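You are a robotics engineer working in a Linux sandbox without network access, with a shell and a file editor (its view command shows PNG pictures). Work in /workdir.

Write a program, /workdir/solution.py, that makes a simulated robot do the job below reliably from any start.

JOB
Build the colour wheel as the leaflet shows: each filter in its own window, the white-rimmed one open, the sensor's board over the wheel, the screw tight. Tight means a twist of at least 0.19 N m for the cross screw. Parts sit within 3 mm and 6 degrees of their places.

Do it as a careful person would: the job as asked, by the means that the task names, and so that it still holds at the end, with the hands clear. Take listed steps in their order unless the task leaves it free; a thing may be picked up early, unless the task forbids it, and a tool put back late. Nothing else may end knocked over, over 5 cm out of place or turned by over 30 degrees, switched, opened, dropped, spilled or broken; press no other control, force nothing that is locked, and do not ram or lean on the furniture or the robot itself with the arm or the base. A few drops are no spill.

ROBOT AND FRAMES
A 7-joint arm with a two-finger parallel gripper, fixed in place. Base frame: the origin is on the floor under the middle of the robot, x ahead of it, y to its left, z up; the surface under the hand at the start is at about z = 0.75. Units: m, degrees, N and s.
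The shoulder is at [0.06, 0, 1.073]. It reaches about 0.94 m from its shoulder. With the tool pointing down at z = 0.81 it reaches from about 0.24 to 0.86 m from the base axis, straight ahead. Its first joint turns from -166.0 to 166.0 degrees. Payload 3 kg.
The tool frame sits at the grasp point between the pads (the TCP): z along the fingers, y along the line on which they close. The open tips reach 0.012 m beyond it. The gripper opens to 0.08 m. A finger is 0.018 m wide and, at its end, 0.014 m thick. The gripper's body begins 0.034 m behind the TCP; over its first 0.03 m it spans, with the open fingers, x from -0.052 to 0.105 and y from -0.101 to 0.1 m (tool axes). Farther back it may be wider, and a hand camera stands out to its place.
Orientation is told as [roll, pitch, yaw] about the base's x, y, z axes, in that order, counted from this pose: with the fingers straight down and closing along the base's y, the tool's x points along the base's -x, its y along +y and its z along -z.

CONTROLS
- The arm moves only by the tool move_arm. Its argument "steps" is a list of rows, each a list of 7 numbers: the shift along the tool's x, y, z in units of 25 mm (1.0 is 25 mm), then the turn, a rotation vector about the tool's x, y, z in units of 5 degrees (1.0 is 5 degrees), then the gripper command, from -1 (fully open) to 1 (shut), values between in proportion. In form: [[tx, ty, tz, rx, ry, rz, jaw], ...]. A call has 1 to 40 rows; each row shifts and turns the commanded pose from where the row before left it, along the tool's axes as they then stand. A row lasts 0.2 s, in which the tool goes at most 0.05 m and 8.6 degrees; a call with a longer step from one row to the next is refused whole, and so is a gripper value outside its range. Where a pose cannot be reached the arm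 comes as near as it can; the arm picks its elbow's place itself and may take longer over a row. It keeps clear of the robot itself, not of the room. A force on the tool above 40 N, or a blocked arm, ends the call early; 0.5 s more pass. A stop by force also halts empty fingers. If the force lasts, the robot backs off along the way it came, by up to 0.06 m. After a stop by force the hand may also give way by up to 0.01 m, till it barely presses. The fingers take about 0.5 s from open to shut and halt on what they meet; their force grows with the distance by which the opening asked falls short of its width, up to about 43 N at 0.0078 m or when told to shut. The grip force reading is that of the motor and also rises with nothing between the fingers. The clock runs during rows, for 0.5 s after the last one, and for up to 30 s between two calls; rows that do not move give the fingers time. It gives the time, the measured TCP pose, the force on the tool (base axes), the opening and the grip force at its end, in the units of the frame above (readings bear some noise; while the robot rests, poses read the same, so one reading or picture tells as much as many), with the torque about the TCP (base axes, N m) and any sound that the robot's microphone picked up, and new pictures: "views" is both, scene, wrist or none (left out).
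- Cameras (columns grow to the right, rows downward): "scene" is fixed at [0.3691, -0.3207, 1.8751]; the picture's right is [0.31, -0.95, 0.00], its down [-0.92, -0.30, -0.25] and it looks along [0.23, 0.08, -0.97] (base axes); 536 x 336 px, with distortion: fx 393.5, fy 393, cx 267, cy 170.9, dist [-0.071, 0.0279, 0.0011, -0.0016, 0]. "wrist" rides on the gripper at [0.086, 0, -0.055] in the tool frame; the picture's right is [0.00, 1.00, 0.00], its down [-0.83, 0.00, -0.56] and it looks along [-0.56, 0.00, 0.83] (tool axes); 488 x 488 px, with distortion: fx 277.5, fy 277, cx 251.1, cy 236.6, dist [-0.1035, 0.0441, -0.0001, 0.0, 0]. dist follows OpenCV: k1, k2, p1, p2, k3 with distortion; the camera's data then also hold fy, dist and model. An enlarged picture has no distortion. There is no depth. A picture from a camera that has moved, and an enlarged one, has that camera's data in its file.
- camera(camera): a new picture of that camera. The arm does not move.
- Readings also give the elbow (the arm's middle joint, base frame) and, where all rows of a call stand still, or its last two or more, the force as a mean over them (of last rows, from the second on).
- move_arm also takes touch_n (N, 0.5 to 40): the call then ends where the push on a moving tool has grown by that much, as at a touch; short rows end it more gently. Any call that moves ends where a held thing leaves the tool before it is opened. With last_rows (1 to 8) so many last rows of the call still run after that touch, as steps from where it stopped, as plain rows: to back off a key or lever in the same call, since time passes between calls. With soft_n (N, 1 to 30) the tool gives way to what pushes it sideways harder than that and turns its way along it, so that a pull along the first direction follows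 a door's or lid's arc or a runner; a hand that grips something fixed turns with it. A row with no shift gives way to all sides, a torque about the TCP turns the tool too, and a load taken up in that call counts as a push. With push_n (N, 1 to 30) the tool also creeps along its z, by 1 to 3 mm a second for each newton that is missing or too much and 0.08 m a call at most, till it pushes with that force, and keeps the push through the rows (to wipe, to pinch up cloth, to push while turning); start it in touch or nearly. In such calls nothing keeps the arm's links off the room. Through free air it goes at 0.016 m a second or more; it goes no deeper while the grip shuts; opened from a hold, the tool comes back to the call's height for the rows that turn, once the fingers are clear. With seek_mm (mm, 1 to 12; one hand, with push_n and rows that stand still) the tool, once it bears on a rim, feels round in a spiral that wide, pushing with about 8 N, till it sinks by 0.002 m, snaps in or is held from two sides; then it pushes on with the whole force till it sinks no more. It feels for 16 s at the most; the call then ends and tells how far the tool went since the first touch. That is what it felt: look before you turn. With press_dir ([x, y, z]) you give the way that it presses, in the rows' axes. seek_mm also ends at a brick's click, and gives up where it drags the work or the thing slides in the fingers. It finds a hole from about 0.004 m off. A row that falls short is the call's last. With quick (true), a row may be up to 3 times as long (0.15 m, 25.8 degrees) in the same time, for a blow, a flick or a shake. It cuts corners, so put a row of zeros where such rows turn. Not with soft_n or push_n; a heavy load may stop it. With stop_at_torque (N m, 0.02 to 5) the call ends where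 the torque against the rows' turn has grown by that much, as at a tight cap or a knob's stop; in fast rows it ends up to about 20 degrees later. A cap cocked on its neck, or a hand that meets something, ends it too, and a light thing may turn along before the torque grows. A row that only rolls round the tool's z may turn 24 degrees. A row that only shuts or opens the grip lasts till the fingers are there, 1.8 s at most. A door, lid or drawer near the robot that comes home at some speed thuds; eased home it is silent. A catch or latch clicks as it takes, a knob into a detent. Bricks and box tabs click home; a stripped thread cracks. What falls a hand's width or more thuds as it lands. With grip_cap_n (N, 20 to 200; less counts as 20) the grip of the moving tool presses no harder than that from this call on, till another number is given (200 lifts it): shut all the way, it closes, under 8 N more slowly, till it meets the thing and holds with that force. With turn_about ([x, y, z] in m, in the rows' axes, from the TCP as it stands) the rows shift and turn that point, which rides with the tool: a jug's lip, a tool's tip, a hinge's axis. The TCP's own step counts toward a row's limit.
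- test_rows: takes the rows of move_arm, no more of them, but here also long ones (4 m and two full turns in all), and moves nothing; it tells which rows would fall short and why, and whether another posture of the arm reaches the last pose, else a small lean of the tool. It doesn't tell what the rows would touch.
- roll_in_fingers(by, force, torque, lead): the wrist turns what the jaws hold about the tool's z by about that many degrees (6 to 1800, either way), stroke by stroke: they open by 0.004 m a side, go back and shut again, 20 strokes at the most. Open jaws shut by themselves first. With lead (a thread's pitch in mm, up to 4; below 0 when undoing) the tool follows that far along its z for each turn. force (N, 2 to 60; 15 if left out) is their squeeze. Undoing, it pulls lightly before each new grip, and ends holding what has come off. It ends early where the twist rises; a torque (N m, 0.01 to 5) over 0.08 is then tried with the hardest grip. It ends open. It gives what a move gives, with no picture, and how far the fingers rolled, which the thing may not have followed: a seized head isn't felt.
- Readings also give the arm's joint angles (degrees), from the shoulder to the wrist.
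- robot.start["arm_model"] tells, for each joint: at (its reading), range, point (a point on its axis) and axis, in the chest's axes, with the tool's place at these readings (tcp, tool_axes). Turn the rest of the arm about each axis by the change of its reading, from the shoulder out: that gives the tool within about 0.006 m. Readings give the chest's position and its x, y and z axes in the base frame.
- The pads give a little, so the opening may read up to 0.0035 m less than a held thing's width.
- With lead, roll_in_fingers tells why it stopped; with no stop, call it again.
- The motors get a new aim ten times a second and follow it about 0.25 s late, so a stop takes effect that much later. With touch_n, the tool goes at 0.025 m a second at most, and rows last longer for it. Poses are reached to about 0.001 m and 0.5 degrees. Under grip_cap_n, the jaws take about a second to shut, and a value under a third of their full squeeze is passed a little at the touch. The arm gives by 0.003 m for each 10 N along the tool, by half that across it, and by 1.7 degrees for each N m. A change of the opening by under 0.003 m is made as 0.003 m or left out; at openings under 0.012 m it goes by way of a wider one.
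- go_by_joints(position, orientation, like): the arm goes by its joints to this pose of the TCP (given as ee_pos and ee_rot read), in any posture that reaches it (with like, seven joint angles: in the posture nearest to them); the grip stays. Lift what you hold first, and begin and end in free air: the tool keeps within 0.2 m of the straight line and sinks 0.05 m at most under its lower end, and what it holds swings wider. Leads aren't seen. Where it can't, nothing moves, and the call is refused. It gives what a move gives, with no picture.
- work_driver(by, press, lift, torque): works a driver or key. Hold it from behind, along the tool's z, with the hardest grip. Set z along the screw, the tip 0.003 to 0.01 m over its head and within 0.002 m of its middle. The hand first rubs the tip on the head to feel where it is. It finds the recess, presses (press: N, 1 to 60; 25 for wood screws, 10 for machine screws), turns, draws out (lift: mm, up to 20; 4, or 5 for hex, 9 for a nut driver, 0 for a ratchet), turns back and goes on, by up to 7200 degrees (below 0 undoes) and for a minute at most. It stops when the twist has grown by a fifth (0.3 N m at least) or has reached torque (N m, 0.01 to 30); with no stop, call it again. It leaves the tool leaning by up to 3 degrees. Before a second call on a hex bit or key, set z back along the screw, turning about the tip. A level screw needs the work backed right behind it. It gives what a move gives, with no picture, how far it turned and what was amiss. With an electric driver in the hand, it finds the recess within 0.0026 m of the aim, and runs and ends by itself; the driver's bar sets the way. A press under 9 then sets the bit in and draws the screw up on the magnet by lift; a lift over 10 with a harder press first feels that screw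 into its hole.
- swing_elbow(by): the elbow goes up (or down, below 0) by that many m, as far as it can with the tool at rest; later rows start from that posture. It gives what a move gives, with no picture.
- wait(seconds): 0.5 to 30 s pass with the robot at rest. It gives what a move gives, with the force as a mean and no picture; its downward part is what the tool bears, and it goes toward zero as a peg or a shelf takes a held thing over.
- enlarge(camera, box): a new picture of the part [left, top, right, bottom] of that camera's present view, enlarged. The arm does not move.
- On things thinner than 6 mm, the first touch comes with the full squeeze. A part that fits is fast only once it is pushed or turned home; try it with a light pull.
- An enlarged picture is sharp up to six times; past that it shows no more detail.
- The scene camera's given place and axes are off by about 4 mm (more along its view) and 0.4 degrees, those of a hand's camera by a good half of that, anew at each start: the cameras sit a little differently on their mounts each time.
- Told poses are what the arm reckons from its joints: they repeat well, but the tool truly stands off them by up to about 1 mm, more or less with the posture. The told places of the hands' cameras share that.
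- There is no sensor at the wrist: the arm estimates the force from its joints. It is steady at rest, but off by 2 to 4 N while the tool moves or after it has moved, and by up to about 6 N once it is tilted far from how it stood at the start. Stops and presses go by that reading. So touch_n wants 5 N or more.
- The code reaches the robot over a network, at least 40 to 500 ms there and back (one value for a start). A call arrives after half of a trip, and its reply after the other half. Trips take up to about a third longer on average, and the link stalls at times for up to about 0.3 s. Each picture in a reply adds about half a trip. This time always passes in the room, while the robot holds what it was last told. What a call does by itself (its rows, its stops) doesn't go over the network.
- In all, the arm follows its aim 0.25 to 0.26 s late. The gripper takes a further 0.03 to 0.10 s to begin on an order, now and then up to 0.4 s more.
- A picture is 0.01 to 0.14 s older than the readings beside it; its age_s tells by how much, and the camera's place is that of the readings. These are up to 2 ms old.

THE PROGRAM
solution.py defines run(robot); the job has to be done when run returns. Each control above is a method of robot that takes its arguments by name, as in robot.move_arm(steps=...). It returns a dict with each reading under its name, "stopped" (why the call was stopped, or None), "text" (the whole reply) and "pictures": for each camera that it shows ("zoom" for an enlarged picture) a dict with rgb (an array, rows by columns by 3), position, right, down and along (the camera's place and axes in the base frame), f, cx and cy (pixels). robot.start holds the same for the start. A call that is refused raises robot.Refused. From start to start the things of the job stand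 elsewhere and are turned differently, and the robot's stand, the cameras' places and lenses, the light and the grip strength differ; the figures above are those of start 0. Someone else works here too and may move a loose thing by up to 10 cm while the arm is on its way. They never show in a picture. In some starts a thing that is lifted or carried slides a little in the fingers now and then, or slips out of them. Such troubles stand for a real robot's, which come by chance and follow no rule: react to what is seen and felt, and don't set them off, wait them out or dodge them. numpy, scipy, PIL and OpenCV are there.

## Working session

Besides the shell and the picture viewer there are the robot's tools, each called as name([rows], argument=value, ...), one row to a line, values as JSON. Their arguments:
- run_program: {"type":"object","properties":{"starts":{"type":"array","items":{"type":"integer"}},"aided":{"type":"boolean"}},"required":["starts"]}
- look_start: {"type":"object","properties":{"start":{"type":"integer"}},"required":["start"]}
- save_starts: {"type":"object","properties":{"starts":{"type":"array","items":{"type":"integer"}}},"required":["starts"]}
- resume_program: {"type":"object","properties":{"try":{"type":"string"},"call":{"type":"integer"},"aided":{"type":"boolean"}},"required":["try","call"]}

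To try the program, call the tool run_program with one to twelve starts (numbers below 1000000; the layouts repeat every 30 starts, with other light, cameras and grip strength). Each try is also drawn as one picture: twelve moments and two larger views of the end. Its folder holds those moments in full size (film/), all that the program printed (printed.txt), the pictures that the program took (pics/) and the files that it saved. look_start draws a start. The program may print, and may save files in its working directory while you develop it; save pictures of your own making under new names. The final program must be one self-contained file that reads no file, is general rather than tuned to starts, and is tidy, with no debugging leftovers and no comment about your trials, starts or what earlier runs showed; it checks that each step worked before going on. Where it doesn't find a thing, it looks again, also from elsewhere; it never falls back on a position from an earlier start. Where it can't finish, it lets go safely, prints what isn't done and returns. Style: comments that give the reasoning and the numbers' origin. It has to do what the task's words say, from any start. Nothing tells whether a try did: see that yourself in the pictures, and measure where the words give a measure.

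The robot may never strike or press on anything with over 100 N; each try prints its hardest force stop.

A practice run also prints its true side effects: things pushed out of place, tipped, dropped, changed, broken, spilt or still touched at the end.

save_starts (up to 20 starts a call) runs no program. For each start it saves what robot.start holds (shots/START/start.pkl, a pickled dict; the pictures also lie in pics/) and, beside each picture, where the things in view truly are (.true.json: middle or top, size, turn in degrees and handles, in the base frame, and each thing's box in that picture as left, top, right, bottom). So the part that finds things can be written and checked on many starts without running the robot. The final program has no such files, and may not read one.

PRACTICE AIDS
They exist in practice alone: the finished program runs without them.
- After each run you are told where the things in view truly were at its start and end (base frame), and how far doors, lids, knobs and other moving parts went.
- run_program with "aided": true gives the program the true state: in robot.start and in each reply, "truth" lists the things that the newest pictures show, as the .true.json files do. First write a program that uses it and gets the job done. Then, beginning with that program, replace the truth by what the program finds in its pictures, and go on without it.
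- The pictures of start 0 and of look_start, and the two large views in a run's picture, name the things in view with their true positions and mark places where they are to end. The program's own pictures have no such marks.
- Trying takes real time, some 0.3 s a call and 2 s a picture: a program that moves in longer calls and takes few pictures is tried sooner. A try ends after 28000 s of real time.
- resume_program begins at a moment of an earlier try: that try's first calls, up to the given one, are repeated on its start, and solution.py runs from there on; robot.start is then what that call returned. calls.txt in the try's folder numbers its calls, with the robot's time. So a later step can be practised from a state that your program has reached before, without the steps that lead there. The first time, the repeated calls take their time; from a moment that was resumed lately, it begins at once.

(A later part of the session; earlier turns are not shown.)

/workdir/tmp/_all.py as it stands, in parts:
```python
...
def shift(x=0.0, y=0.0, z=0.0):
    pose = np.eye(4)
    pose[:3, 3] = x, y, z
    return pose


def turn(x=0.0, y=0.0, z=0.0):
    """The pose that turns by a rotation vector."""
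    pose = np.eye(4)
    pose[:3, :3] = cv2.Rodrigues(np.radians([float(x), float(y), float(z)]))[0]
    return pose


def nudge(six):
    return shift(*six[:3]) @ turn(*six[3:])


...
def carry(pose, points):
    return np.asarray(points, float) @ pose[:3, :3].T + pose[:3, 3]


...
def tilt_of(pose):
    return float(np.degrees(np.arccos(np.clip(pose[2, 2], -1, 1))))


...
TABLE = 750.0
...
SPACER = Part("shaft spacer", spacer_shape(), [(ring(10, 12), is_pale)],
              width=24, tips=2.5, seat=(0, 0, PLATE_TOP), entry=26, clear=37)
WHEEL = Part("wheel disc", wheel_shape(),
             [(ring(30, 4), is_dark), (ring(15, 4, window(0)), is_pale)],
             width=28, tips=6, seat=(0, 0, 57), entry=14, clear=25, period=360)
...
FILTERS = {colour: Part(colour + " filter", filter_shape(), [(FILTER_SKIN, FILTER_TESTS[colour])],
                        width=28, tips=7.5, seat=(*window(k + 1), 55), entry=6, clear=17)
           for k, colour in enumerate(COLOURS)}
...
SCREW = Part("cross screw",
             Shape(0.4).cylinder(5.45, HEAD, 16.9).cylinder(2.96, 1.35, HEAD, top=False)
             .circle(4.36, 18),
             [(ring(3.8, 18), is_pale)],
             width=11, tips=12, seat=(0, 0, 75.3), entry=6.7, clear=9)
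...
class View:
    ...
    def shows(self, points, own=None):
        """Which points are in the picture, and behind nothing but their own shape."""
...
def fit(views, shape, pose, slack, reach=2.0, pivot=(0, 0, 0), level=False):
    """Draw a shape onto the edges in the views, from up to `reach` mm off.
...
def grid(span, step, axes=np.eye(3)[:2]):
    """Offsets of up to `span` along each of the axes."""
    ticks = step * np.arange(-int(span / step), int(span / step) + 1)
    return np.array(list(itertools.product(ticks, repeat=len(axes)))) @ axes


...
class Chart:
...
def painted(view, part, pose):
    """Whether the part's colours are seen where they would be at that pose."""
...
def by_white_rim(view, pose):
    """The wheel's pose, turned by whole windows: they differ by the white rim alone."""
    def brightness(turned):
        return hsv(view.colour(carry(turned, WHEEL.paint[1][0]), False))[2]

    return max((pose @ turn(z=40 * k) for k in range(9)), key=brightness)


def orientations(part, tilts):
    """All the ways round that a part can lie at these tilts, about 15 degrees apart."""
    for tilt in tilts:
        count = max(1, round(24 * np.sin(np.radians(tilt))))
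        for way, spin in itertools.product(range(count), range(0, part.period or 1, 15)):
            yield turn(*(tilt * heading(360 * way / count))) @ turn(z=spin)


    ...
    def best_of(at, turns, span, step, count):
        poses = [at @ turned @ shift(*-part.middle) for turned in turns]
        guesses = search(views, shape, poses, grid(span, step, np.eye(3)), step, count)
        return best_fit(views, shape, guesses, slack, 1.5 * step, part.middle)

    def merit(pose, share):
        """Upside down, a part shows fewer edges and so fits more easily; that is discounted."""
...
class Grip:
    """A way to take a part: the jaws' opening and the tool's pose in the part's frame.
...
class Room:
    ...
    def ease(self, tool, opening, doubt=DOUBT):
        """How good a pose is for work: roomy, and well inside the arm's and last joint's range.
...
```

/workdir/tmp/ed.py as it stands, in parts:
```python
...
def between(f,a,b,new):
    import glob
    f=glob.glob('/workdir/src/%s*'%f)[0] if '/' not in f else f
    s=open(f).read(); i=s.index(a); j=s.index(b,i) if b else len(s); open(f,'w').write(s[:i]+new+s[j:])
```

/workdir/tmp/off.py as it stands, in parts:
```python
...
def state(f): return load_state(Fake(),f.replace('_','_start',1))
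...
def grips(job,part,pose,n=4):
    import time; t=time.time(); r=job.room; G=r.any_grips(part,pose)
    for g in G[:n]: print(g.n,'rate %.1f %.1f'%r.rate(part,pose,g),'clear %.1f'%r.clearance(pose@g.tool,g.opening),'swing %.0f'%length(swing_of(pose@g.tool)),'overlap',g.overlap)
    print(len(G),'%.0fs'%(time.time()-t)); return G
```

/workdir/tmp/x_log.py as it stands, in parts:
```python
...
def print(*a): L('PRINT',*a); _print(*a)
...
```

```bash
cd /workdir && cat src/80_job.py
```

```text
# ----------------------------------------------------------------------------
# Looking round.
# ----------------------------------------------------------------------------

LOOKOUT = TABLE + 325           # the hand passes over everything here; the leaflet is 280 high
LEVEL = [4, 4, 1, 0, 0, 6]      # slack of a fit for something whose tilt is known


class Finder:
    """Moves the hand camera about to learn where things are."""

    def __init__(self, hand, room):
        self.hand, self.room = hand, room
        self.records = []

    def look(self, point=None, radius=None):
        """A picture in which the known things hide what is behind them."""
        view = self.hand.look(point, radius)
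        view.blockers += [thing for thing in self.room.known() if thing[0] is not FOOT]
        return view

    def close_up(self, part, pose, margin=10):
        return self.look(carry(pose, part.middle), part.extent + margin)

    def look_out(self, angle, radius):
        """Bring the camera high above a spot, tilted so that it looks nearly straight down."""
        hand = self.hand
        point = hand.shoulder + np.clip(radius, 430, 700) * heading(angle)
        goal = tool_pose([*point[:2], LOOKOUT], angle, -15)
        if self.room.stand is None:
            high = shift(z=max(0, LOOKOUT - hand.aim[2, 3])) @ hand.aim
            hand.move(hand.between(high, goal, 45), rest=2)
        else:
            self.room.travel(goal, margin=25)

    def look_over(self, point):
        out = (point - self.hand.shoulder)[:2]
        self.look_out(bearing(out), length(out) + 40)

    def look_round(self, point, radius, wanted=()):
        """Three views from different sides of the ball of that radius round a point.

        The sides are chosen so that the fewest of the wanted points are hidden.
        """
        hand, room, views = self.hand, self.room, []
        out = (point - hand.shoulder)[:2]
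        above = [*(hand.shoulder[:2] + unit(out) * min(length(out), 760)),
                 point[2] + max(70, 1.2 * radius)]
        tools = {aside: room.raised(tool_pose(above, bearing(out) + aside), 25)
                 for aside in range(-75, 176, 25)}
        hidden = {aside: sum(room.hidden(spot, (tool @ hand.mount)[:3, 3]) for spot in wanted)
                  for aside, tool in tools.items()}
        sides = min(itertools.combinations(tools, 3),
                    key=lambda three: sum(map(hidden.get, three)) - min(*np.diff(three), 75) / 15)
        hand.opening = FULL_GAP
        for aside in sides[::-1] if hand.wound > hand.twist(tools[sides[1]]) else sides:
            room.travel(room.raised(tools[aside], 25))
            views.append(self.look(point, radius))
        return views

    def stations(self, aside=0.0):
        """Lookouts that cover the table in two sweeps; a view is some 60 degrees of arc wide."""
        hand = self.hand
        first, last = table_bearings(hand.robot.start["pictures"]["scene"], hand.shoulder)
        angles = np.linspace(first, last, int((last - first) / 32) + 2) + aside
        if bearing(hand.pose[:3, 3] - hand.shoulder) > angles.mean():
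            angles = angles[::-1]
        return [(angle, 570) for angle in angles] + [(angle, 700) for angle in angles[::-1]]

    def survey(self):
        """Find the stand, what must not be touched, and whatever lies about."""
        room, views = self.room, []
        for aside in (0, 16, -8):
            for station in self.stations(aside):
                self.look_out(*station)
                views.append(self.hand.look())
            chart = Chart(views)
            if room.stand is None:
                room.stand = chart.stand()
            if room.stand is not None:
                break
        else:
            raise Trouble("the stand with the motor's shaft is nowhere to be seen")
        room.table = chart.table()
        found = {LEAFLET: chart.leaflet(room.stand),
                 BLOCK: chart.solid(BLOCK_WITH_DRIVER, is_wood),
                 BIN: chart.solid(BIN, FILTER_TESTS["blue"]),
                 HOLDER: next(iter(chart.patches(is_wood, 10, (52, 40), count=1)), None)}
        room.fixtures.update({shape: pose for shape, pose in found.items() if pose is not None})
        if BLOCK in room.fixtures:
            room.fixtures.setdefault(DRIVER.shape, room.fixtures[BLOCK] @ DRIVER.seat)
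        blobs = [blob for view in views for blob in room.notice(view)]
        room.blobs = []
        for blob in sorted(blobs, key=lambda blob: blob.range):
            if all(length(blob.place - other.place) > 10 or blob.size > 1.3 * other.size
                   for other in room.blobs):
                room.blobs.append(blob)

    def align_camera(self):
        """Calibrate the camera's direction on the stand's plate, a large and sharp target."""
        room, middle = self.room, [*np.mean(PLATE, axis=0), PLATE_TOP]
        views = self.look_round(carry(room.stand, middle), 135)
        fits = [fit([view], STAND, room.stand, [5, 5, 3, 1, 1, 1], 4, middle) for view in views]
        if min(share for _, share in fits) > 0.5:
            self.hand.align(views, [carry(pose, middle) for pose, _ in fits])
            self.hand.calibrate()

    def record(self, *poses):
        """Take views of the things at these poses, to tell later what has fallen onto them."""
        self.records = []
        for pose in poses:
            self.look_over(pose[:3, 3])
            self.records.append(self.hand.look())

    def recognise(self, part, place):
        """The part's pose if an enlarged picture shows it standing there on the table."""
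        view = self.close_up(part, shift(*place), 20)
        step = max(0.8, part.radius / 25)
        poses = [upright(*place, yaw) for yaw in range(0, part.period or 1, 8)]
        guesses = search([view], part.shape, poses, grid(14 + part.radius / 5, step), step, 5)
        pose, share = best_fit([view], part.shape, guesses, LEVEL)
        if share < 0.55 or place[2] > TABLE + 2:
            return None
        if part is WHEEL:
            pose = by_white_rim(view, pose)
        # From afar its direction is seen better than its range, which the table's height gives.
        pose[:3, 3] = view.on_plane(view.project(pose[:3, 3]), TABLE)
        return pose if painted(view, part, pose) else None

    def pin_down(self, part, place):
        """The part's pose if views from three sides show it lying there, any way round."""
        middle = place + HALF_HEIGHT * UP
        views = self.look_round(middle, part.extent + 20, middle + ring(part.size / 3, 0))
        return find_fallen(views, part, middle)

    def prospects(self, part, last_seen, aside):
        """Views and what they show: of where the part or its like was seen, of what it may
        have fallen onto, then of all the table.
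        """
        hand, room = self.hand, self.room
        likely = sorted(room.blobs, key=lambda blob: blob.unlike(part))[:3]
        for place in [blob.place for blob in likely] if last_seen is None else [last_seen]:
            self.look_over(place)
            view = hand.look(np.r_[place[:2], TABLE], 140 + part.extent)
            yield view, room.notice(view)
        for before in self.records if last_seen is not None else ():
            room.travel(hand.tool_in(before), margin=25)
            view = hand.look()
            yield view, find_changes(before, view, room.known())
            if part in FILTERS.values():
                its_colour = part.paint[0][1](*hsv(view.rgb))
                yield view, gather_blobs(view, view.open & its_colour, room.known())
        for station in self.stations(aside):
            self.look_out(*station)
            view = hand.look()
            yield view, room.notice(view)

    def find(self, part, last_seen=None):
        """The part's pose. One that has not been handled or missed yet most likely stands."""
        passes = [(self.recognise, 1.5, 0), (self.pin_down, 1.3, 16), (self.pin_down, 2.5, -8)]
        for identify, limit, aside in passes[last_seen is not None:]:
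            tried = []
            for view, blobs in self.prospects(part, last_seen, aside):
                for blob in sorted(blobs, key=lambda blob: blob.unlike(part))[:4]:
                    if blob.unlike(part) > limit or any(length(blob.place - place) < 4
                                                        for place in tried):
                        continue
                    tried.append(blob.place)
                    pose = identify(part, blob.place)
                    if pose is not None:
                        self.room.notice(view, [(part.shape, pose)])
                        self.room.forget(part, pose)
                        return pose
        raise Trouble("it is nowhere to be seen")

    def confirm(self, part, pose):
        """Measure a part from close by, just before it is gripped."""
        view = self.close_up(part, pose)
        if len(view.outline(part.shape, pose)[0]) < 40:
            return pose         # hidden from here, so the last measurement has to do
        guesses = search([view], part.shape, [pose], grid(6, 0.6), 0.6)
        pose, share = best_fit([view], part.shape, guesses, LEVEL, 1.5, part.middle, True)
        if share < 0.4 or part in FILTERS.values() and not painted(view, part, pose):
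            raise Trouble("it is no longer where it was")
        return pose

    def inspect(self, part, guess, views):
        """Whether the views show the part on its seat. If so, its place is noted."""
        play = WHEEL_PLAY if part is WHEEL else 0
        turned = [guess @ turn(z=yaw) for yaw in range(-2 * play, 2 * play + 1, 2)]
        guesses = search(views, part.shape, turned, grid(2.5, 0.5), 0.5) + [guess]
        slack = [1, 1, 1, 2, 2, 3 if part.period else 0]
        pose, share = best_fit(views, part.shape, guesses, slack, 1.5, part.middle)
        coloured_right = part not in FILTERS.values() or any(painted(view, part, pose)
                                                             for view in views)
        return share > 0.4 and coloured_right and self.room.accept(part, pose)

    def review(self):
        """Look the build over from three sides. Gives the parts that are not on their seats."""
        room = self.room
        views = self.look_round(carry(room.stand, [25, 0, FLAT_TOP]), 105)
        room.stand = fit(views, STAND, room.stand, [2, 2, 1, 0.3, 0.3, 0.4])[0]
        # The spacer is hidden, but the wheel's height vouches for it.
        return [part for part in PARTS[1:] if part in room.fitted
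                and not self.inspect(part, room.pose_of(part), views)]

    def find_socket(self, socket, yaw):
        """Measure the tool block or the holder anew, and search the table if it has gone.

        Gives the screwdriver's pose, with that yaw, if it stands in there.
        """
        room = self.room
        name, bottom, _ = SOCKETS[socket]
        for _ in range(3):
            pose = room.fixtures.get(socket)
            if pose is not None:
                views = self.look_round(carry(pose, 100 * UP), 125)
                turned = [pose @ turn(z=by) for by in range(-12, 13, 3)]
                guesses = search(views, socket, turned, grid(20, 2), 2)
                pose, share = best_fit(views, socket, guesses, LEVEL, reach=3)
                if share > 0.5:
                    break
            self.survey()
        else:
            raise Trouble(f"the {name} is nowhere to be seen")
        room.fixtures[socket] = pose
        foot = upright(*carry(pose, bottom * UP), yaw_of(pose) if yaw is None else yaw)
        leaning = [foot @ turn(*by) for by in grid(7, 0.7)]     # as far as the holes allow
        guesses = search(views, DRIVER.shape, leaning, np.zeros((1, 3)), 2)
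        pose, share = best_fit(views, DRIVER.shape, guesses, [1, 1, 1, 2, 2, 0])
        return pose if share > 0.5 and any(painted(view, DRIVER, pose) for view in views) else None


# ----------------------------------------------------------------------------
# Picking up, carrying and setting down.
# ----------------------------------------------------------------------------

class Handler:
    """Grips parts and moves them about."""

    def __init__(self, robot):
        self.robot = robot
        self.hand = Hand(robot)
        self.room = Room(self.hand)
        self.finder = Finder(self.hand, self.room)
        self.part = None        # what is in the fingers
        self.held = np.eye(4)   # and its pose in the tool's frame
        self.last_seen = {}     # part: where it was when it was last reached for or carried

    def choose_grip(self, pose, grips):
        """The first of the grips that the arm itself finds in reach."""
        return next((grip for grip in grips[:12] if self.hand.can_reach(pose @ grip.tool)), None)

    def go(self, goal):
        """Take the hand, and at half speed the part in it, to a pose in free air."""
        load = carry(self.held, self.part.cloud) if self.part else None
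        if not self.room.travel(goal, load):
            raise Trouble(self.hand.reply["stopped"] or "the hand did not get where it was to go")

    def steer(self, goal, tolerance=0.3):
        """Bring the tool gently to a pose, as exactly as its sticking joints allow.

        What counts is the place of the held part's foot, or else of the TCP.
        """
        hand, foot = self.hand, self.held[:3, 3]
        for _ in range(5):
            if not hand.move([goal], pace=5, rest=2, touch_n=12):
                self.room.snags.append(goal)
                raise Trouble(hand.reply["stopped"] or "the hand met something in its way")
            miss = carry(goal, foot) - carry(hand.pose, foot)
            if length(miss * [1, 1, 0.5]) < tolerance:
                break
            goal = shift(*miss) @ hand.pose

    def rise(self, height):
        self.hand.move([shift(z=height) @ self.hand.aim], pace=8, rest=2)

    def lower(self, tool):
        """Go straight down to a pose's height or a touch. Tells how far above it that ended."""
        hand = self.hand
        hand.move([shift(z=tool[2, 3] - hand.aim[2, 3]) @ hand.aim], pace=2, rest=2, touch_n=8)
        return hand.pose[2, 3] - tool[2, 3]

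    def reach_round(self, part, pose, grip):
        """Bring the open fingers round the part, looking again on the way. Gives its pose."""
        self.last_seen[part] = carry(pose, part.middle)
        self.hand.opening = grip.opening
        self.go(hover(part, pose, pose @ grip.tool))
        pose = self.finder.confirm(part, pose)
        self.steer(hover(part, pose, pose @ grip.tool), 2.0)
        self.steer(pose @ grip.tool, 0.6)
        return pose

    def grasp(self, part, pose, grip):
        hand = self.hand
        pose = self.reach_round(part, pose, grip)
        if grip.opening == FULL_GAP:        # one finger sweeps the part along, so go slowly
            for opening in np.arange(FULL_GAP - 7, part.width, -7):
                hand.set_jaw(opening, rest=1)
        hand.set_jaw(0)
        if abs(hand.gap - grip.width) > 5:
            hand.set_jaw(grip.opening)
            raise Trouble("the jaws have not closed on it as they should")
        self.part, self.held = part, inv(hand.pose) @ pose @ grip.tool @ inv(grip.shut)

    def holds(self):
        return self.part is not None and self.hand.gap > self.part.width / 3

    def measure_held(self):
        """See how the part sits in the fingers; it may have slid since it was last seen."""
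        hand, part = self.hand, self.part
        if not self.holds():
            raise Trouble("it is not in the fingers")
        views = [self.finder.close_up(part, hand.pose @ self.held, 12)]
        tool = hand.tool_in(views[0])
        if part is DRIVER:      # its tip matters most, and is small in a picture of the whole
            views.append(self.finder.look(carry(tool, self.held[:3, 3]), 25))
        slack = [1, 1, 1, 3, 3, 3 if part.period else 0]
        pivot = carry(inv(self.held), PADS)
        fine = min(4.0, 100 / part.extent)      # a tilt that moves its edges by under 2 mm
        # First a small slide is looked for, then a large one. The pads let it turn about their y.
        for slide, step, swing in ((5, 0.5, 5), (12, 1.0, 30)):
            angles = itertools.product(grid(4, fine, UP[None])[:, 2], grid(swing, fine, UP[None])[:, 2])
            tilted = [tool @ about_pads(x, y) @ self.held for x, y in angles]
            guesses = search(views, part.shape, tilted, grid(slide, step, tool[:3, [0, 2]].T), step)
            pose, share = best_fit(views, part.shape, guesses + [tool @ self.held], slack,
                                   2 * step, pivot)
            if share > 0.6:
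                break
        if share < 0.4:
            raise Trouble("it does not sit in the fingers as it was gripped")
        self.held = inv(tool) @ pose

    def measure_below(self, shape, pose, mouth, slack, play=0):
        """Measure what the held part goes onto from where the hand is, which cancels its errors.

        Gives None if that is not to be seen. It may have turned by `play`.
        """
        views = [self.finder.look(), self.finder.look(mouth, 30)]
        for view in views:
            view.blockers.append((self.part.shape, self.hand.tool_in(view) @ self.held))
        turned = [pose @ turn(z=yaw) for yaw in range(-play, play + 1)]
        guesses = search(views[:1], shape, turned, grid(5, 0.7), 0.7) + [pose]
        pose, share = best_fit(views, shape, guesses, slack, pivot=carry(inv(pose), mouth))
        return pose if share > 0.4 else None

    def let_go(self, part, pose):
        hand = self.hand
        hand.set_jaw(max(hand.gap, part.width) + PLAY)
        self.part, self.held = None, np.eye(4)
        self.last_seen[part] = carry(pose, part.middle)
        hand.move([hover(part, pose, hand.aim, 14)], pace=12, rest=2)

    def best_turn(self, seat):
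        """Of the turns in which the held part fits a seat, the best that the arm can reach."""
        part = self.part
        eases = [self.room.ease(seat @ turned @ inv(self.held), part.width + PLAY)
                 for turned in part.turns]
        for best in np.argsort(eases)[::-1][:8]:
            tool = seat @ part.turns[best] @ inv(self.held)
            if eases[best] > -15 and self.hand.can_reach(shift(z=part.clear + 14) @ tool, tool):
                return part.turns[best]
        return None

    def park(self):
        """Set the held part down on a free spot, as upright as the grip allows.

        A part that is upside down is laid on its side first, and so is the screwdriver.
        """
        hand, room, part = self.hand, self.room, self.part
        lean = lean_of(inv(self.held))
        if abs(lean) > 100 or part is DRIVER:
            lean -= 90 if lean > -20 else -90
        load = np.vstack([carry(self.held, part.corners), finger_cloud(part.width)])
        for spot in room.free_spots(carry(hand.pose, PADS), min(part.extent + 45, 120))[:12]:
            for twist in sorted(range(-110, 111, 22), key=lambda twist: abs(twist - hand.wound)):
                tool = hand.posed(spot, twist, np.zeros(3)) @ turn(y=-np.clip(lean, *LOW_LEANS))
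                tool = shift(z=TABLE - carry(tool, load)[:, 2].min()) @ tool
                pose = tool @ self.held
                if room.ease(tool, hand.gap + PLAY) <= 0 or not hand.can_reach(tool):
                    continue
                if part.faces and tilt_of(pose) < 30 and not room.plain_grips(
                        part, upright(*pose[:2, 3], TABLE, yaw_of(pose)), [0], room.seat(part)):
                    continue
                self.go(shift(z=12) @ tool)
                self.lower(shift(z=-2) @ tool)
                self.let_go(part, pose)
                return
        raise Trouble("there is no free spot to set it down on")
```

```bash
cd /workdir && cat src/90_job.py
```

```text
# ----------------------------------------------------------------------------
# The job.
# ----------------------------------------------------------------------------

PITCH = 1.0             # the screw is an M6
TORQUE = 0.3            # N m; half as much again as the job asks for
FLATS = 28.0            # the jaws read 27.3 across the handle's flats and 31 across its corners


class Job(Handler):
    """Fits the parts and tightens the screw."""

    def __init__(self, robot):
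        super().__init__(robot)
        self.driver_yaw = None      # of the handle's flats, once it has left its block
        self.tight = False
        self.straight = False

    def persist(self, name, step, *arguments):
        """Do a step; after a mishap, free the hand and do it afresh."""
        for attempt in range(6):
            try:
                if attempt:
                    self.free_hand()
                return step(*arguments)
            except (Trouble, self.robot.Refused) as trouble:
                print(f"{name}: {trouble}")
        raise Trouble(f"gave up on the {name}")

    def free_hand(self, keep=DRIVER):
        """Get the hand into free air with nothing in it, except what cannot stand on the table."""
        if self.part is not None:
            self.last_seen[self.part] = carry(self.hand.pose @ self.held, self.part.middle)
        self.rise(15 + (self.part.clear if self.part else 10))
        if not self.holds():
            self.part, self.held = None, np.eye(4)
        elif self.part is not keep:
            self.park()

    # The parts -------------------------------------------------------------

    def fetch(self, part):
        """Get the part into a grip that serves at its seat, setting it down between if need be.

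        Nothing is gripped if it has fallen onto its seat by itself.
        """
        room = self.room
        for _ in range(4):
            pose = self.finder.find(part, self.last_seen.get(part))
            if room.accept(part, pose):
                return
            plain = self.choose_grip(pose, room.plain_grips(part, pose, (0, 8, -8, 18, -18),
                                                            room.seat(part)))
            grip = plain or self.choose_grip(pose, room.any_grips(part, pose))
            if grip is None:
                break
            self.grasp(part, pose, grip)
            self.rise(12)
            self.measure_held()
            # The screw would topple on the table, and there is room to lean at its seat.
            if plain or part is SCREW and self.best_turn(room.seat(part)) is not None:
                return
            self.park()
        raise Trouble("the hand cannot get at it")

    def measure_seat(self):
        room, part = self.room, self.part
        mouth = carry(room.seat(part), UP * part.entry)
        if part in FILTERS.values():
            pose = self.measure_below(WHEEL.shape, room.pose_of(WHEEL), mouth, [2, 2, 1, 1, 1, 3],
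                                      WHEEL_PLAY)
            if pose is None:
                raise Trouble("the wheel is not where it was")
            room.fitted[WHEEL] = inv(room.seat(WHEEL)) @ pose
        else:
            pose = self.measure_below(STAND, room.stand, mouth, [2, 2, 1, 0.3, 0.3, 0.4])
            if pose is None:
                raise Trouble("the stand is not where it was")
            room.stand = pose

    def place(self):
        """Lower the held part onto its seat, and aim anew if it catches on the way."""
        room, part = self.room, self.part
        turned = self.best_turn(room.seat(part))
        if turned is None:
            raise Trouble("the arm cannot bring it to its place as it is held")

        def tool_at(height):
            return room.seat(part) @ shift(z=height) @ turned @ inv(self.held)

        self.go(tool_at(part.clear + 12))
        for ahead in (0, 0, -1.2, 1.2):     # the camera judges places worst along its own view
            self.measure_held()
            self.measure_seat()
            self.steer(tool_at(part.clear + 6), 2.0)
            self.steer(tool_at(part.entry + 2.5) @ shift(x=ahead))
            short = self.lower(tool_at(-0.5))
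            if short < 3.5:     # whatever catches does so at least 6 mm up
                return
            self.rise(part.clear + 12 - short)
        raise Trouble(f"it catches {short:.0f} mm above its seat")

    def install(self, part):
        finder = self.finder
        self.fetch(part)
        if part in self.room.fitted:
            return
        self.place()
        pose = self.hand.pose @ self.held
        self.let_go(part, pose)
        seated = upright(*self.room.seat(part)[:3, 3], yaw_of(pose))
        if not (finder.inspect(part, seated, [finder.close_up(part, seated)])
                or finder.inspect(part, seated, finder.look_round(carry(seated, part.middle),
                                                                  part.extent + 10))):
            raise Trouble("it is not on its seat")

    def fit_parts(self, parts):
        for part in parts:
            self.finder.record(self.room.stand)
            self.persist(part.name, self.install, part)

    def refit(self, parts):
        """Look the build over, and fit those of the parts again that have been disturbed."""
        for part in set(self.finder.review()) & set(parts):
            print(f"{part.name}: it is no longer on its seat")
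            del self.room.fitted[part]
            self.persist(part.name, self.install, part)

    def straighten(self):
        """Turn the wheel to the middle of its play, so that the open window faces the front.

        The shut fingers push from the gap over that window, which is 14 degrees wider on
        each side than they are.
        """
        hand, room, push = self.hand, self.room, 14.0
        for attempt in range(5):
            before = yaw_of(room.fitted[WHEEL])
            self.finder.review()
            askew = yaw_of(room.fitted[WHEEL])
            self.straight = abs(askew) < 1.5
            if self.straight:
                return
            if attempt:
                push = np.clip(push + askew * np.sign(before), 11, 18)
            # 56 mm from the shaft, they pass the retaining disc by 3 mm.
            inside = max((tool_pose([0, -56, 64 + TIP], yaw) for yaw in (0, 180)),
                         key=lambda tool: room.ease(shift(z=20) @ room.stand @ tool, 0))
            arc = [room.stand @ turn(z=angle) @ inside
                   for angle in np.linspace(askew, -push * np.sign(askew), 8)]
            hand.opening = 0
            self.go(shift(z=22) @ arc[0])
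            self.steer(arc[0], 1.0)
            hand.move(arc, pace=2, rest=2, touch_n=8)
            hand.move([arc[4], shift(z=25) @ arc[4]], pace=6, rest=2)
        raise Trouble("it does not stay straight")

    # The screw -------------------------------------------------------------

    def measure_screw(self):
        """How far the screw has gone into its thread."""
        room = self.room
        views = self.finder.look_round(carry(room.seat(SCREW), HEAD * UP), 20)
        depths = [room.seat(SCREW) @ shift(z=-depth) for depth in np.arange(-1, 7, 0.5)]
        guesses = search(views, SCREW.shape, depths, grid(2, 0.5), 0.5, 1)
        if not guesses or not self.finder.inspect(SCREW, guesses[0], views):
            room.fitted.pop(SCREW, None)
            raise Trouble("it is not in its hole")
        return -room.fitted[SCREW][2, 3]

    def start_screw(self):
        """Roll the screw in with the fingertips, so that it stands firm for the screwdriver.

        Three turns leave them 2 mm above the retaining disc, which they would drag round.
        """
        hand, room = self.hand, self.room
        if SCREW not in room.fitted:
            self.install(SCREW)
        pose = room.pose_of(SCREW)
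        turns = 3 + min(0, room.fitted.pop(SCREW)[2, 3]) / PITCH
        if turns > 1:
            pose = upright(*pose[:3, 3], bearing(pose[:3, 3] - hand.shoulder))
            pose = self.reach_round(SCREW, pose, Grip(SCREW, hand.easy_twist, rise=HEAD - SCREW.tips))
            hand.read(self.robot.roll_in_fingers(by=float(360 * turns), lead=PITCH))
            hand.restart_aim()
            self.let_go(SCREW, pose)
        if self.measure_screw() < 1.5 * PITCH:
            raise Trouble("it has not taken the thread")

    def find_driver(self):
        room, finder = self.room, self.finder
        last_seen = self.last_seen.get(DRIVER)
        in_holder = HOLDER in room.fixtures and last_seen is not None and length(
            (last_seen - room.fixtures[HOLDER][:3, 3])[:2]) < 30
        for socket in (HOLDER, BLOCK) if in_holder else (BLOCK, HOLDER):
            pose = finder.find_socket(socket, self.driver_yaw)
            if pose is not None:
                break
        room.fixtures.pop(DRIVER.shape, None)
        if pose is None:
            # The jaws can only close level on a fallen screwdriver; it rolls its flats to them.
            pose = finder.find(DRIVER, last_seen)
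            pose = pose @ turn(z=bearing(pose[2, :2]))
        return pose

    def feel_for_flats(self):
        """Turn the jaws round the standing screwdriver till they close on two flats."""
        hand = self.hand
        for _ in range(6):
            if hand.gap < FLATS:
                return
            hand.set_jaw(DRIVER.width + PLAY)
            hand.move([hand.aim @ turn(z=10)], rest=1)
            hand.set_jaw(0)

    def fetch_driver(self, leans, seat=None):
        """Get the screwdriver into a plain grip with one of the leans.

        If it stands too far out for that, or has fallen, it is first stood in the screw holder.
        """
        hand, room = self.hand, self.room
        for _ in range(3):
            if self.part is DRIVER:
                self.stow_driver(HOLDER)
            pose = self.find_driver()
            plain = self.choose_grip(pose, room.plain_grips(DRIVER, pose, leans, seat))
            grip = plain or self.choose_grip(pose, room.any_grips(DRIVER, pose))
            if grip is None:
                break
            room.fixtures[DRIVER.shape] = pose
            if not plain:
                self.finder.find_socket(HOLDER, 0)
            self.grasp(DRIVER, pose, grip)
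            del room.fixtures[DRIVER.shape]
            if plain and seat is None:
                self.feel_for_flats()
            way_out = pose[:3, 2] if tilt_of(pose) < 15 else UP
            hand.move([shift(*(DRIVER.clear + 12) * way_out) @ hand.aim], pace=8, rest=2)
            self.measure_held()
            if plain:
                return
        raise Trouble("the hand cannot get at it")

    def driver_seat(self, socket):
        return upright(*self.room.fixtures[socket][:2, 3], TABLE + SOCKETS[socket][1])

    def stow_driver(self, socket):
        """Stand the screwdriver in a hole. It is let go only when its tip is at the bottom."""
        hand, room = self.hand, self.room
        name, bottom, mouth = SOCKETS[socket]
        depth = mouth - bottom
        turned = self.best_turn(self.driver_seat(socket))
        if turned is None:
            raise Trouble(f"the arm cannot bring it to the {name} as it is held")

        def tool_at(height, aside=np.zeros(3)):
            return shift(*(aside + height * UP)) @ self.driver_seat(socket) @ turned @ inv(self.held)

        self.go(tool_at(depth + 14))
        self.measure_held()
        if abs(lean_of(inv(self.held))) < 35:       # beyond this the hole is out of the picture
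            seen = self.measure_below(socket, room.fixtures[socket],
                                      carry(room.fixtures[socket], mouth * UP), [2, 2, 0, 0, 0, 1])
            room.fixtures[socket] = room.fixtures[socket] if seen is None else seen
        # The pointed tip finds the hole from 2 mm off. If it misses, feel about, mostly along
        # the way that the camera faces, where it judges the tip's place worst.
        across = hand.pose[:3, 1]
        spots = sorted(grid(7.5, 2.5, np.array([np.cross(across, UP), across])),
                       key=lambda spot: length(spot) + abs(spot @ across))
        for aside in spots[:17]:
            self.steer(tool_at(depth + 6, aside), 0.6)
            short = self.lower(tool_at(-7)) - 7
            if abs(short + 1) < 3.5 or not self.holds():
                break
            self.rise(depth + 6 - short)
        else:
            raise Trouble(f"it does not go into the {name}")
        pose = self.driver_seat(socket) @ turned
        if socket is HOLDER:
            # It would fall to one side in the shallow hole. Lean it gently to the near side.
            near = 3 * heading(bearing(pose[:3, 3] - hand.shoulder) - 90)
            leaning = shift(*pose[:3, 3]) @ turn(*near) @ shift(*-pose[:3, 3])
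            hand.move([leaning @ hand.aim], pace=3, rest=2)
            pose = leaning @ pose
        self.let_go(DRIVER, pose)
        room.fixtures[DRIVER.shape], self.driver_yaw = pose, yaw_of(pose)

    def aim_driver(self):
        """Hold the tip 5 mm above the screw, which is found by the disc round it."""
        hand, room = self.hand, self.room
        head = carry(room.pose_of(SCREW), SCREW.height * UP)
        tool = hand.posed(head, 0, np.zeros(3))

        def tool_at(height):
            return shift(*(head + height * UP - carry(tool, self.held[:3, 3]))) @ tool

        self.go(tool_at(18))
        self.measure_held()
        disc = self.measure_below(DISC.shape, room.pose_of(DISC), head, [2, 2, 0.3, 0, 0, 0])
        if disc is not None:
            head[:2] = carry(disc, DISC.height * UP)[:2]
        self.steer(tool_at(5), 0.6)

    def tighten(self):
        """Turn the screw till, with the bit set in afresh, it stands the torque without turning."""
        hand = self.hand
        self.fetch_driver([0])
        for _ in range(8):
            self.aim_driver()
            if length(self.held[:2, 3]) > 6 or hand.gap > FLATS + 2:
                self.fetch_driver([0])      # it has slid or rolled in the fingers
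                continue
            reply = hand.read(self.robot.work_driver(by=3600, press=10, lift=4, torque=TORQUE))
            hand.restart_aim()
            self.rise(20)
            if "twist" in (reply["stopped"] or "") and reply["turned"] < 20:
                self.tight = True
                return
        raise Trouble("the screw does not come tight")

    def return_driver(self):
        """Put it back into its block, by way of the holder if that takes a leaning grip."""
        if self.part is None or self.best_turn(self.driver_seat(BLOCK)) is None:
            self.fetch_driver(range(0, 65, 4), self.driver_seat(BLOCK))
        self.stow_driver(BLOCK)

    # The whole -------------------------------------------------------------

    def build(self):
        """The leaflet's steps, in their order."""
        self.hand.calibrate()
        self.finder.survey()
        self.finder.align_camera()
        self.fit_parts(PARTS[:PARTS.index(DISC)])
        self.refit(FILTERS.values())        # the disc will lock them in
        self.fit_parts([DISC, SCREW])
        self.persist(SCREW.name, self.start_screw)
        self.finder.record(self.room.stand, self.room.fixtures.get(BLOCK, self.room.stand))
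        self.persist(DRIVER.name, self.tighten)
        try:
            self.persist(DRIVER.name, self.return_driver)
        except Trouble:
            print("The screwdriver is not back in its block.")
            self.free_hand(keep=None)
        self.tight = self.measure_screw() > SCREW_TRAVEL - 1.2
        self.fit_parts([FAN, SENSOR])
        self.persist(WHEEL.name, self.straighten)
        self.refit([FAN, SENSOR])

    def finish(self):
        """Put down what is held, take the hand clear and tell what is not done."""
        room, off_seat = self.room, []
        if room.stand is not None:
            try:
                self.free_hand(keep=None)
            except Trouble:     # as a last resort, let it down onto whatever is below
                self.lower(shift(z=TABLE))
                self.let_go(self.part, self.hand.pose @ self.held)
            off_seat = self.finder.review()
            self.finder.look_over(room.stand[:3, 3])
        undone = [f"the {part.name} is not on its seat" for part in PARTS
                  if part not in room.fitted or part in off_seat]
        undone += ["the screw is not tight"] * (not self.tight)
        undone += ["the wheel is not turned straight"] * (not self.straight)
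        print("Not done: " + "; ".join(undone) + "." if undone else "The colour wheel is built.")


def run(robot):
    job = Job(robot)
    try:
        job.build()
    except (Trouble, robot.Refused) as trouble:
        print(f"Stopped: {trouble}")
    job.finish()
```

```bash
cd /workdir && for f in ed.py x_log.py x_drop.py x_w.py x_res.py mk.sh sh.sh ev.sh off.py t_ag.py fv.py; do echo "### $f"; cat tmp/$f; done; nproc; ls -d */ ; ls tries 2>/dev/null | tail -5; df -h . | tail -1
```

```text
### ed.py
def sub(f,a,b):
    import glob
    f=glob.glob('/workdir/src/%s*'%f)[0] if '/' not in f else f
    s=open(f).read(); assert s.count(a)==1,(f,a,s.count(a)); open(f,'w').write(s.replace(a,b))


def between(f,a,b,new):
    import glob
    f=glob.glob('/workdir/src/%s*'%f)[0] if '/' not in f else f
    s=open(f).read(); i=s.index(a); j=s.index(b,i) if b else len(s); open(f,'w').write(s[:i]+new+s[j:])
### x_log.py
# ---- development logging ----
import time as _time, pickle as _pickle, sys as _sys, traceback as _tb
_LOG=open('log.txt','w',buffering=1); _ST={'t':0,'pic':0,'call':0}
def _f(v):
    if isinstance(v,np.ndarray):
        if v.shape==(4,4): return '['+' '.join('%.2f'%x for x in as_six(v))+']'
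        return '('+' '.join('%.1f'%x for x in v.ravel()[:6])+')'
    if isinstance(v,Part): return v.name
    if isinstance(v,Blob): return 'blob(%.0f %.0f d%.0f)'%(*v.place[:2],v.size)
    if isinstance(v,(float,np.floating)): return '%.2f'%v
    if isinstance(v,(tuple,list)): return ','.join(_f(x) for x in v[:4])
    if isinstance(v,(View,Job,Hand,Room,Shape)): return ''
    return str(v)
def L(*a): _LOG.write('%6.1f c%d '%(_ST['t'],_ST['call'])+' '.join(_f(x) for x in a)+'\n')
_print=print
def print(*a): L('PRINT',*a); _print(*a)
def _wrap(cls,name,extra=None):
    if not hasattr(cls,name): return
    f=getattr(cls,name)
    def g(self,*a,**k):
        r=f(self,*a,**k); L(name,*a,'->',r,*(extra(self,a,r) if extra else [])); return r
    setattr(cls,name,g)
_FITS=[]
def _name(shape):
    for k,v in list(globals().items()):
        if v is shape: return k
        if isinstance(v,Part) and v.shape is shape: return k+'.shape'
    for k,v in FILTERS.items():
        if v.shape is shape: return 'FILTERS["%s"].shape'%k
    return 'open_pads()'
def _wrapfit(name):
    f=globals()[name]
    def g(views,shape,*a,**k):
        r=f(views,shape,*a,**k); who=_sys._getframe(1).f_code.co_name
        who={'best_of':'fallen'}.get(who,who)
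        if not who.startswith('<') and r[0] is not None:
            L('  fit#%d'%len(_FITS),who,_name(shape),r[1],r[0]); _FITS.append(([(v.picture,v.pose,[(_name(s),p) for s,p in v.blockers[1:]],v.state) for v in views[:3]],_name(shape),r[0],r[1],who))
        return r
    globals()[name]=g
_wrapfit('fit'); _wrapfit('best_fit')
_vi=View.__init__
def _vinit(self,picture,c):
    _vi(self,picture,c); self.picture={**picture,'rgb':cv2.imencode('.png',np.asarray(picture['rgb'],np.uint8))[1]}; self.state=dict(_ST)
View.__init__=_vinit
View.__getstate__=lambda s:{k:v for k,v in s.__dict__.items() if k not in('tone','picture')}
_CL=[c for c in list(globals().values()) if isinstance(c,type) and c.__name__ in ('Job','Finder','Handler','Assembly','Screwing','Fitter')]
_w1=_wrap
def _wrap(cls,name,extra=None):
    for c in (_CL if cls is Job else [cls]):
        if name in c.__dict__: _w1(c,name,extra)
for _n in ('recognise','pin_down','find','find_socket','place','park','lower','tighten','review','measure_screw','straighten','best_turn'): _wrap(Job,_n)
_gi=Grip.__init__
def _ginit(s,part,*a,**k): _gi(s,part,*a,**k); s.n=[int(x) for x in a]
Grip.__init__=_ginit; Grip.__str__=lambda s:''
_wrap(Job,'choose_grip',lambda s,a,r:['GRIP',repr(r.n),'twist',s.hand.twist(a[0]@r.tool),'spare',s.hand.spare_reach(a[0]@r.tool),'clear',s.room.clearance(a[0]@r.tool,r.opening)] if r is not None else [])
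_wrap(Job,'measure_held',lambda s,a,r:[FINGERS_DOWN@s.held,'gap',s.hand.gap])
_wrap(Job,'steer',lambda s,a,r:['miss',inv(a[0])@s.hand.pose])
_wrap(Room,'accept',lambda s,a,r:['off',inv(s.seat(a[0]))@a[1]])
_wrap(Hand,'align',lambda s,a,r:[s.correction])
_wrap(Job,'survey',lambda s,a,r:[s.room.stand]+list(s.room.fixtures.values())+s.room.blobs)
_wrap(Hand,'calibrate',lambda s,a,r:[s.correction])
def _names():
    d={}
    for k,v in list(globals().items()):
        if isinstance(v,(Shape,Part)): d[k]=v
        if isinstance(v,Part): d[k+'.shape']=v.shape
        if isinstance(v,type) and v.__module__==Job.__module__: d[k]=v
    d.update({'F'+k:v for k,v in FILTERS.items()}); d.update({'FS'+k:v.shape for k,v in FILTERS.items()}); return d
def save_state(job):
    ids={id(v):k for k,v in _names().items()}
    class P(_pickle.Pickler):
        def persistent_id(s,o): return 'robot' if isinstance(o,_Robot) else ids.get(id(o))
    with open('state_%d.pkl'%_ST['call'],'wb') as f: P(f).dump((job,job.hand.robot.start))
def load_state(robot,f):
    d=_names(); d['robot']=robot
    class U(_pickle.Unpickler):
        def persistent_load(s,k): return d[k]
    job,robot.start=U(open('/workdir/runs/'+f,'rb')).load(); _ST['call']=int(f.split('_')[-1][:-4]); return job
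def _mark(name):
    for c in _CL:
        if name in c.__dict__:
            def g(self,*a,_f=getattr(c,name),**k):
                L('>>>',name,*a); save_state(self); return _f(self,*a,**k)
            setattr(c,name,g)
for _n in ('install','start_screw','aim_driver','tighten','stow_driver','fetch_driver','straighten','free_hand','place'): _mark(_n)
class _Robot:
    def __init__(s,r): s._r=r
    def __getattr__(s,n):
        f=getattr(s._r,n)
        if n in('start','Refused'): return f
        def g(**k):
            o=f(**k); _ST['call']+=1; _ST['t']=o.get('time',_ST['t'])
            if 'finger_gap' in o: _ST['gap']=1000*o['finger_gap']
            if n=='test_rows': L('    test',repr(o.get('would fall short'))[:100],o['text'][:200].replace('\n',' | '))
            elif 'ee_pos' in o:
                std=('time','ee_pos','ee_rot','contact_force','ft_torque','finger_gap','gripper_force','joint','elbow','chest','mean force','mean torque','hardest','stops so')
                rest=' | '.join(l for l in o['text'].split('\n') if not l.startswith(std))
                L('    '+n[:4],len(k.get('steps',[])),{a:b for a,b in k.items() if a!='steps'} or '',1000*np.array(o['ee_pos']),np.array(o['ee_rot']),'F',np.array(o['contact_force']),'gap %.1f'%(1000*o['finger_gap']),rest,'J',' '.join('%.0f'%q for q in o['joint angles']))
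            return o
        return g
_run=run
def run(robot):
    try: _run(_Robot(robot))
    except Exception: L(_tb.format_exc()); _print('CRASH',_tb.format_exc()[-150:])
    finally:
        _pickle.dump(_FITS,open('fits.pkl','wb')); L('END cpu',_time.process_time())
### x_drop.py
# ---- practice only: drop parts on purpose ----
_DROP={}
_go=Handler.go
def _dropgo(self,goal):
    import sys
    part=self.part; who=sys._getframe(1).f_code.co_name
    if not hasattr(self,'dice'): self.dice=np.random.default_rng(int(abs(self.hand.lens['f'])*1000)+SEED)
    if part is None or _DROP.get(part.name,0)>=1 or who=='park' or not WANT(part): return _go(self,goal)
    _DROP[part.name]=1
    hand=self.hand; way=self.room.way(goal,carry(self.held,part.cloud),14)
    k=min(len(way),1+int(len(way)*self.dice.uniform(*FRAC)))
    hand.move(way[:k],pace=25)
    L('!!! DROP',part,hand.pose@self.held,'frac %d/%d'%(k,len(way)))
    hand.opening=hand.gap+5
    hand.move([hand.aim@turn(*self.dice.normal(0,SPIN,2))@shift(*self.dice.normal(0,20,2))],pace=12,rest=1)
    hand.move([shift(z=40)@hand.aim]); hand.set_jaw(0,4)
    raise Trouble('(induced drop)')
Handler.go=_dropgo
SEED=0; FRAC=(0.2,1.25); SPIN=8; WANT=lambda part:True
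### x_w.py
WANT=lambda part: part not in PARTS[:10]
SEED=1; FRAC=(0.3,0.95)
### x_res.py
def run(robot):
    job=load_state(robot,'035_start7/state_368.pkl'); h=job.hand; room=job.room
    job.free_hand(); job.persist('screw',job.install,SCREW); job.persist('screw',job.start_screw)
### mk.sh
#!/bin/bash
# mk.sh run/state "python code"
printf "def run(robot):\n    job=load_state(robot,'$1'); h=job.hand; room=job.room\n    $2\n" > /workdir/tmp/x_res.py
cd /workdir; python3 build.py tmp/x_res.py tmp/x_log.py
### sh.sh
#!/bin/bash
# sh.sh run from-pattern nlines [exclude] [width] [occurrence]
awk -v pat="$2" -v occ=${6:-1} '$0~pat{n++} n>=occ' /workdir/runs/${1/_/_start}/log.txt | sed -E 's/ +/ /g; s/stopped in row ([0-9]+): the force.*got/STOP\1/; s/; the commanded pose is now the measured one//; s/(accept [a-z ]*)\[[^]]*\]/\1/; s/(choose_grip|lower|steer|best_turn) \[[^]]*\]/\1/' | grep -vE "${4:-xxxx}" | head -$3 | cut -c1-${5:-190}
### ev.sh
#!/bin/bash
# ev.sh run from-pattern n : the main events
/workdir/tmp/sh.sh $1 "$2" 9999 "find .* None ->" 170 | grep -E "DROP|PRINT|GRIP \[[-0-9]*, [-0-9]*, | find |park|measure_screw|straighten|tighten|stow|force of|${4:-xxxx}" | grep -v induced | sed -E 's/^ *[0-9.]+ //; s/(\.[0-9])[0-9]/\1/g; s/choose_grip ,* -> //; s/ filter//' | head -$3
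### off.py
from fv import *
_t=open('/workdir/tmp/x_log.py').read()
import pickle as _pickle
_ST={}
exec(_t[_t.index('def _names'):_t.index('def _mark')])
class Fake: pass
def state(f): return load_state(Fake(),f.replace('_','_start',1))
_gi=Grip.__init__
def _ginit(s,part,*a,**k): _gi(s,part,*a,**k); s.n=[int(x) for x in a]
Grip.__init__=_ginit
def grips(job,part,pose,n=4):
    import time; t=time.time(); r=job.room; G=r.any_grips(part,pose)
    for g in G[:n]: print(g.n,'rate %.1f %.1f'%r.rate(part,pose,g),'clear %.1f'%r.clearance(pose@g.tool,g.opening),'swing %.0f'%length(swing_of(pose@g.tool)),'overlap',g.overlap)
    print(len(G),'%.0fs'%(time.time()-t)); return G
### t_ag.py
from fv import *
import re
for run in sys.argv[1:]:
    F=load(run); L=open('/workdir/runs/'+run.replace('_','_start')+'/log.txt').read().split('\n'); cur=[]; out=[]
    for l in L:
        m=re.search(r'fit#(\d+) fallen',l)
        if m: cur.append(int(m[1]))
        if ' pin_down ' in l and cur:
            r=[]
            for i in cur:
                vs,sh,pose,share,_=getfit(F,i); part=DRIVER if sh is ROUGH_DRIVER else eval(F[i][1][:-6])
                vs=[v for v in vs if v.shows(carry(pose,sh.points),sh).mean()>.3]
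                if len(vs)<2 or carry(pose,part.corners)[:,2].min()<746: continue
                a=np.mean([fit([v],sh,pose,[.3,.3,.3,.3,.3,0],.6,part.middle)[1] for v in vs]); p=2*sum(painted(v,part,pose) for v in vs)>=len(vs)
                r.append((a,share,p))
            cur=[]
            if r:
                a,s,p=max(r); k='%s%s%.0f>%.0f%s'%(part.name.split()[0 if part is DRIVER or part in FILTERS.values() else -1][:6],'-' if l.endswith('None') else '+',100*s,100*a,'' if p else '!')
                out.append(k)
    print(run,' '.join(out[:22]))
### fv.py
from dev import *
def load(run):
    run=run if '/' in run else glob.glob('/workdir/runs/'+run.replace('_','_start'))[0]
    return pickle.load(open(run+'/fits.pkl','rb'))
def getview(x,who=''):
    p,vp,bl,st=x
    p=dict(p); p['rgb']=cv2.imdecode(p['rgb'],1); v=View(p,np.eye(4)); v.pose=vp; v.state=st
    v.tool=v.told@inv(TOLD_MOUNT)
    if who!='calibrate': v.blockers=[(boxes_shape(finger_boxes(st.get('gap',80))+[((-21,21),(-102,102),(-70,-34))]),v.tool)]+[(eval(n),q) for n,q in bl]
    return v
def getfit(F,i):
    vs,name,pose,share,who=F[i]
    return [getview(x,who) for x in vs],eval(name),pose,share,who
if __name__=='__main__':
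    ims=[];k=float(os.environ.get('K',0.8))
    for a in sys.argv[1:]:
        if '_' in a: F=load(a); continue
        raw=a.endswith('r'); one=a.endswith('o'); a=a.rstrip('ro')
        vs,sh,pose,share,who=getfit(F,int(a))
        for v in vs[:1] if one else vs:
            im=draw(v,[] if raw else [(sh,pose)],k,.8)
            cv2.putText(im,f'{a} {who} {share:.2f}',(3,14),0,.5,(255,255,0),1); ims.append(im)
    sheet(ims,min(len(ims),int(os.environ.get('N',4))))
2
pics/
runs/
shots/
src/
start0/
tmp/
/dev/vda        252G  5.3G   76G   7% /
```

```bash
cd /workdir && cp -r src tmp/src_036 && cat > /tmp/e.py <<'EOF'
import sys; sys.path.insert(0,'/workdir/tmp')
from ed import *
between('60','    def merit(pose, share):','    if part is SPACER and tilt_of','''    def merit(pose):
        """How well the views agree with a pose; their own errors are some 0.3 mm each."""
        showing = [view for view in views
                   if view.shows(carry(pose, shape.points), shape).mean() > 0.3]
        if len(showing) < 2 or carry(pose, part.corners)[:, 2].min() < TABLE - 4:
            return 0
        share = np.mean([fit([view], shape, pose, [0.3] * 5 + [0], 0.6, part.middle)[1]
                         for view in showing])
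        if 2 * sum(painted(view, part, pose) for view in showing) < len(showing):
            share -= 1 if part in FILTERS.values() else 0.08    # filters differ by colour alone
        return share - tilt_of(pose) / 1800     # upside down it has fewer edges, and fits easily

    # Each search steps by about what the part's edges move between two of its turns.
    coarse, fine, found = max(1.4, part.extent / 10), max(0.5, part.extent / 60), []
    for tilts in ((0, 15), range(30, 151, 15), (165, 180)):
        pose, share = best_of(shift(*middle), orientations(part, tilts), 9 + part.extent / 5,
                              coarse, 4 + 2 * len(tilts))
        if share > 0.3:
            pose = by_white_rim(views[1], pose) if part is WHEEL else pose
            found += [pose, best_of(pose @ shift(*part.middle), [turn(*by) for by in grid(4, 1)],
                                    2 * fine, fine, 4)[0]]
    pose = max(found, key=merit, default=None)
    if pose is None or merit(pose) < 0.5:
        return None
''')
EOF
python3 /tmp/e.py; cat tmp/dev.py | head -30; cd tmp; cat > /tmp/t.py <<'EOF'
import sys; sys.path.insert(0,'/workdir/tmp')
from off import *
job=state('035_7/state_368.pkl'); r=job.room
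seat=r.seat(SCREW)
print([(lean,int(max(r.ease(seat@t@Grip(SCREW,0,lean).tool,21) for t in SCREW.turns))) for lean in range(-80,70,6)])
grips(job,SCREW,nudge([578.5,-378,752.7,-77.1,9.8,0.6]),10)
EOF
python3 /tmp/t.py
```

```text
import glob,pickle,json,sys,os
_src=''.join(open(f).read() for f in sorted(glob.glob('/workdir/src/[0-9]*.py')))
open('/workdir/tmp/_all.py','w').write(_src)
exec(compile(_src,'/workdir/tmp/_all.py','exec'))
np.set_printoptions(precision=2,suppress=True,linewidth=170)
def loadpic(f):
    c=json.load(open(f.replace('.png','.json'))); c['rgb']=cv2.imread(f)[:,:,::-1].copy(); return c
def draw(view,items,k=1.0,gam=0.7,crop=None):
    im=(255*(view.rgb[:,:,::-1]/255.)**gam).astype(np.uint8)
    im=cv2.resize(im,None,fx=k,fy=k,interpolation=cv2.INTER_CUBIC if k>1 else cv2.INTER_AREA)
    for i,(sh,pose) in enumerate(items):
        for u in view.outline(sh,pose)[1]:
            u=(u+.5)*k-.5
            cv2.circle(im,(int(u[0]*16),int(u[1]*16)),10,[(0,0,255),(255,0,255),(0,255,255)][i%3],-1,cv2.LINE_AA,4)
    return im
def sheet(ims,n,out='/workdir/tmp/a.png'):
    h=max(i.shape[0] for i in ims); w=max(i.shape[1] for i in ims)
    ims=[cv2.copyMakeBorder(i,0,h-i.shape[0],0,w-i.shape[1],cv2.BORDER_CONSTANT) for i in ims]
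    while len(ims)%n: ims.append(ims[0]*0)
    cv2.imwrite(out,np.vstack([np.hstack(ims[i:i+n]) for i in range(0,len(ims),n)]))
def shapefit(make,par,groups,poses,slack,reaches=(1,.7,.5,.3,.2,.2,.2),fixed=(),psig=1.0):
    """groups: list of view lists, each with own pose. Fit dims jointly."""
    keys=[k for k in par if k not in fixed]; poses=[p.copy() for p in poses]; p0=[p.copy() for p in poses]
    for mm in reaches:
        sh=make(**par); alts=[]
        for k in keys:
            for e in (1e-4,-1e-4):
                s2=make(**{**par,k:par[k]+e})
                if len(s2.edges(np.array([100,0,100.]))[0])==len(sh.edges(np.array([100,0,100.]))[0]): break
            alts.append((s2,e))
[(-80, -15), (-74, -16), (-68, 0), (-62, 9), (-56, 10), (-50, 10), (-44, 10), (-38, 10), (-32, 10), (-26, 10), (-20, 11), (-14, 11), (-8, 11), (-2, 11), (4, 11), (10, 11), (16, 11), (22, 11), (28, 10), (34, 10), (40, 10), (46, 10), (52, 10), (58, 9), (64, 0)]
[265, -74, -6, 0, 0, 0] rate 11.0 29.7 clear 8.0 swing 4 overlap 4.0
[265, -74, -6, 0, 0, 0] rate 11.0 29.7 clear 8.0 swing 4 overlap 4.0
[265, -76, -4, 0, 0, 0] rate 11.0 30.5 clear 9.7 swing 3 overlap 4.0
[265, -76, -6, 0, 0, 0] rate 11.0 31.5 clear 11.7 swing 3 overlap 4.0
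[260, -72, -4, -2, 0, 0] rate 3.2 27.7 clear 1.8 swing 6 overlap 4.0
[80, 70, 6, -2, 0, 0] rate 12.3 47.0 clear 15.2 swing 8 overlap 4.0
[80, 72, 4, 0, 0, 0] rate 12.3 47.0 clear 14.8 swing 6 overlap 4.0
[80, 72, 4, 0, 0, 0] rate 12.3 47.0 clear 14.8 swing 6 overlap 4.0
[80, 70, 4, 0, 0, 0] rate 9.0 45.3 clear 12.8 swing 8 overlap 4.0
9 3s
```

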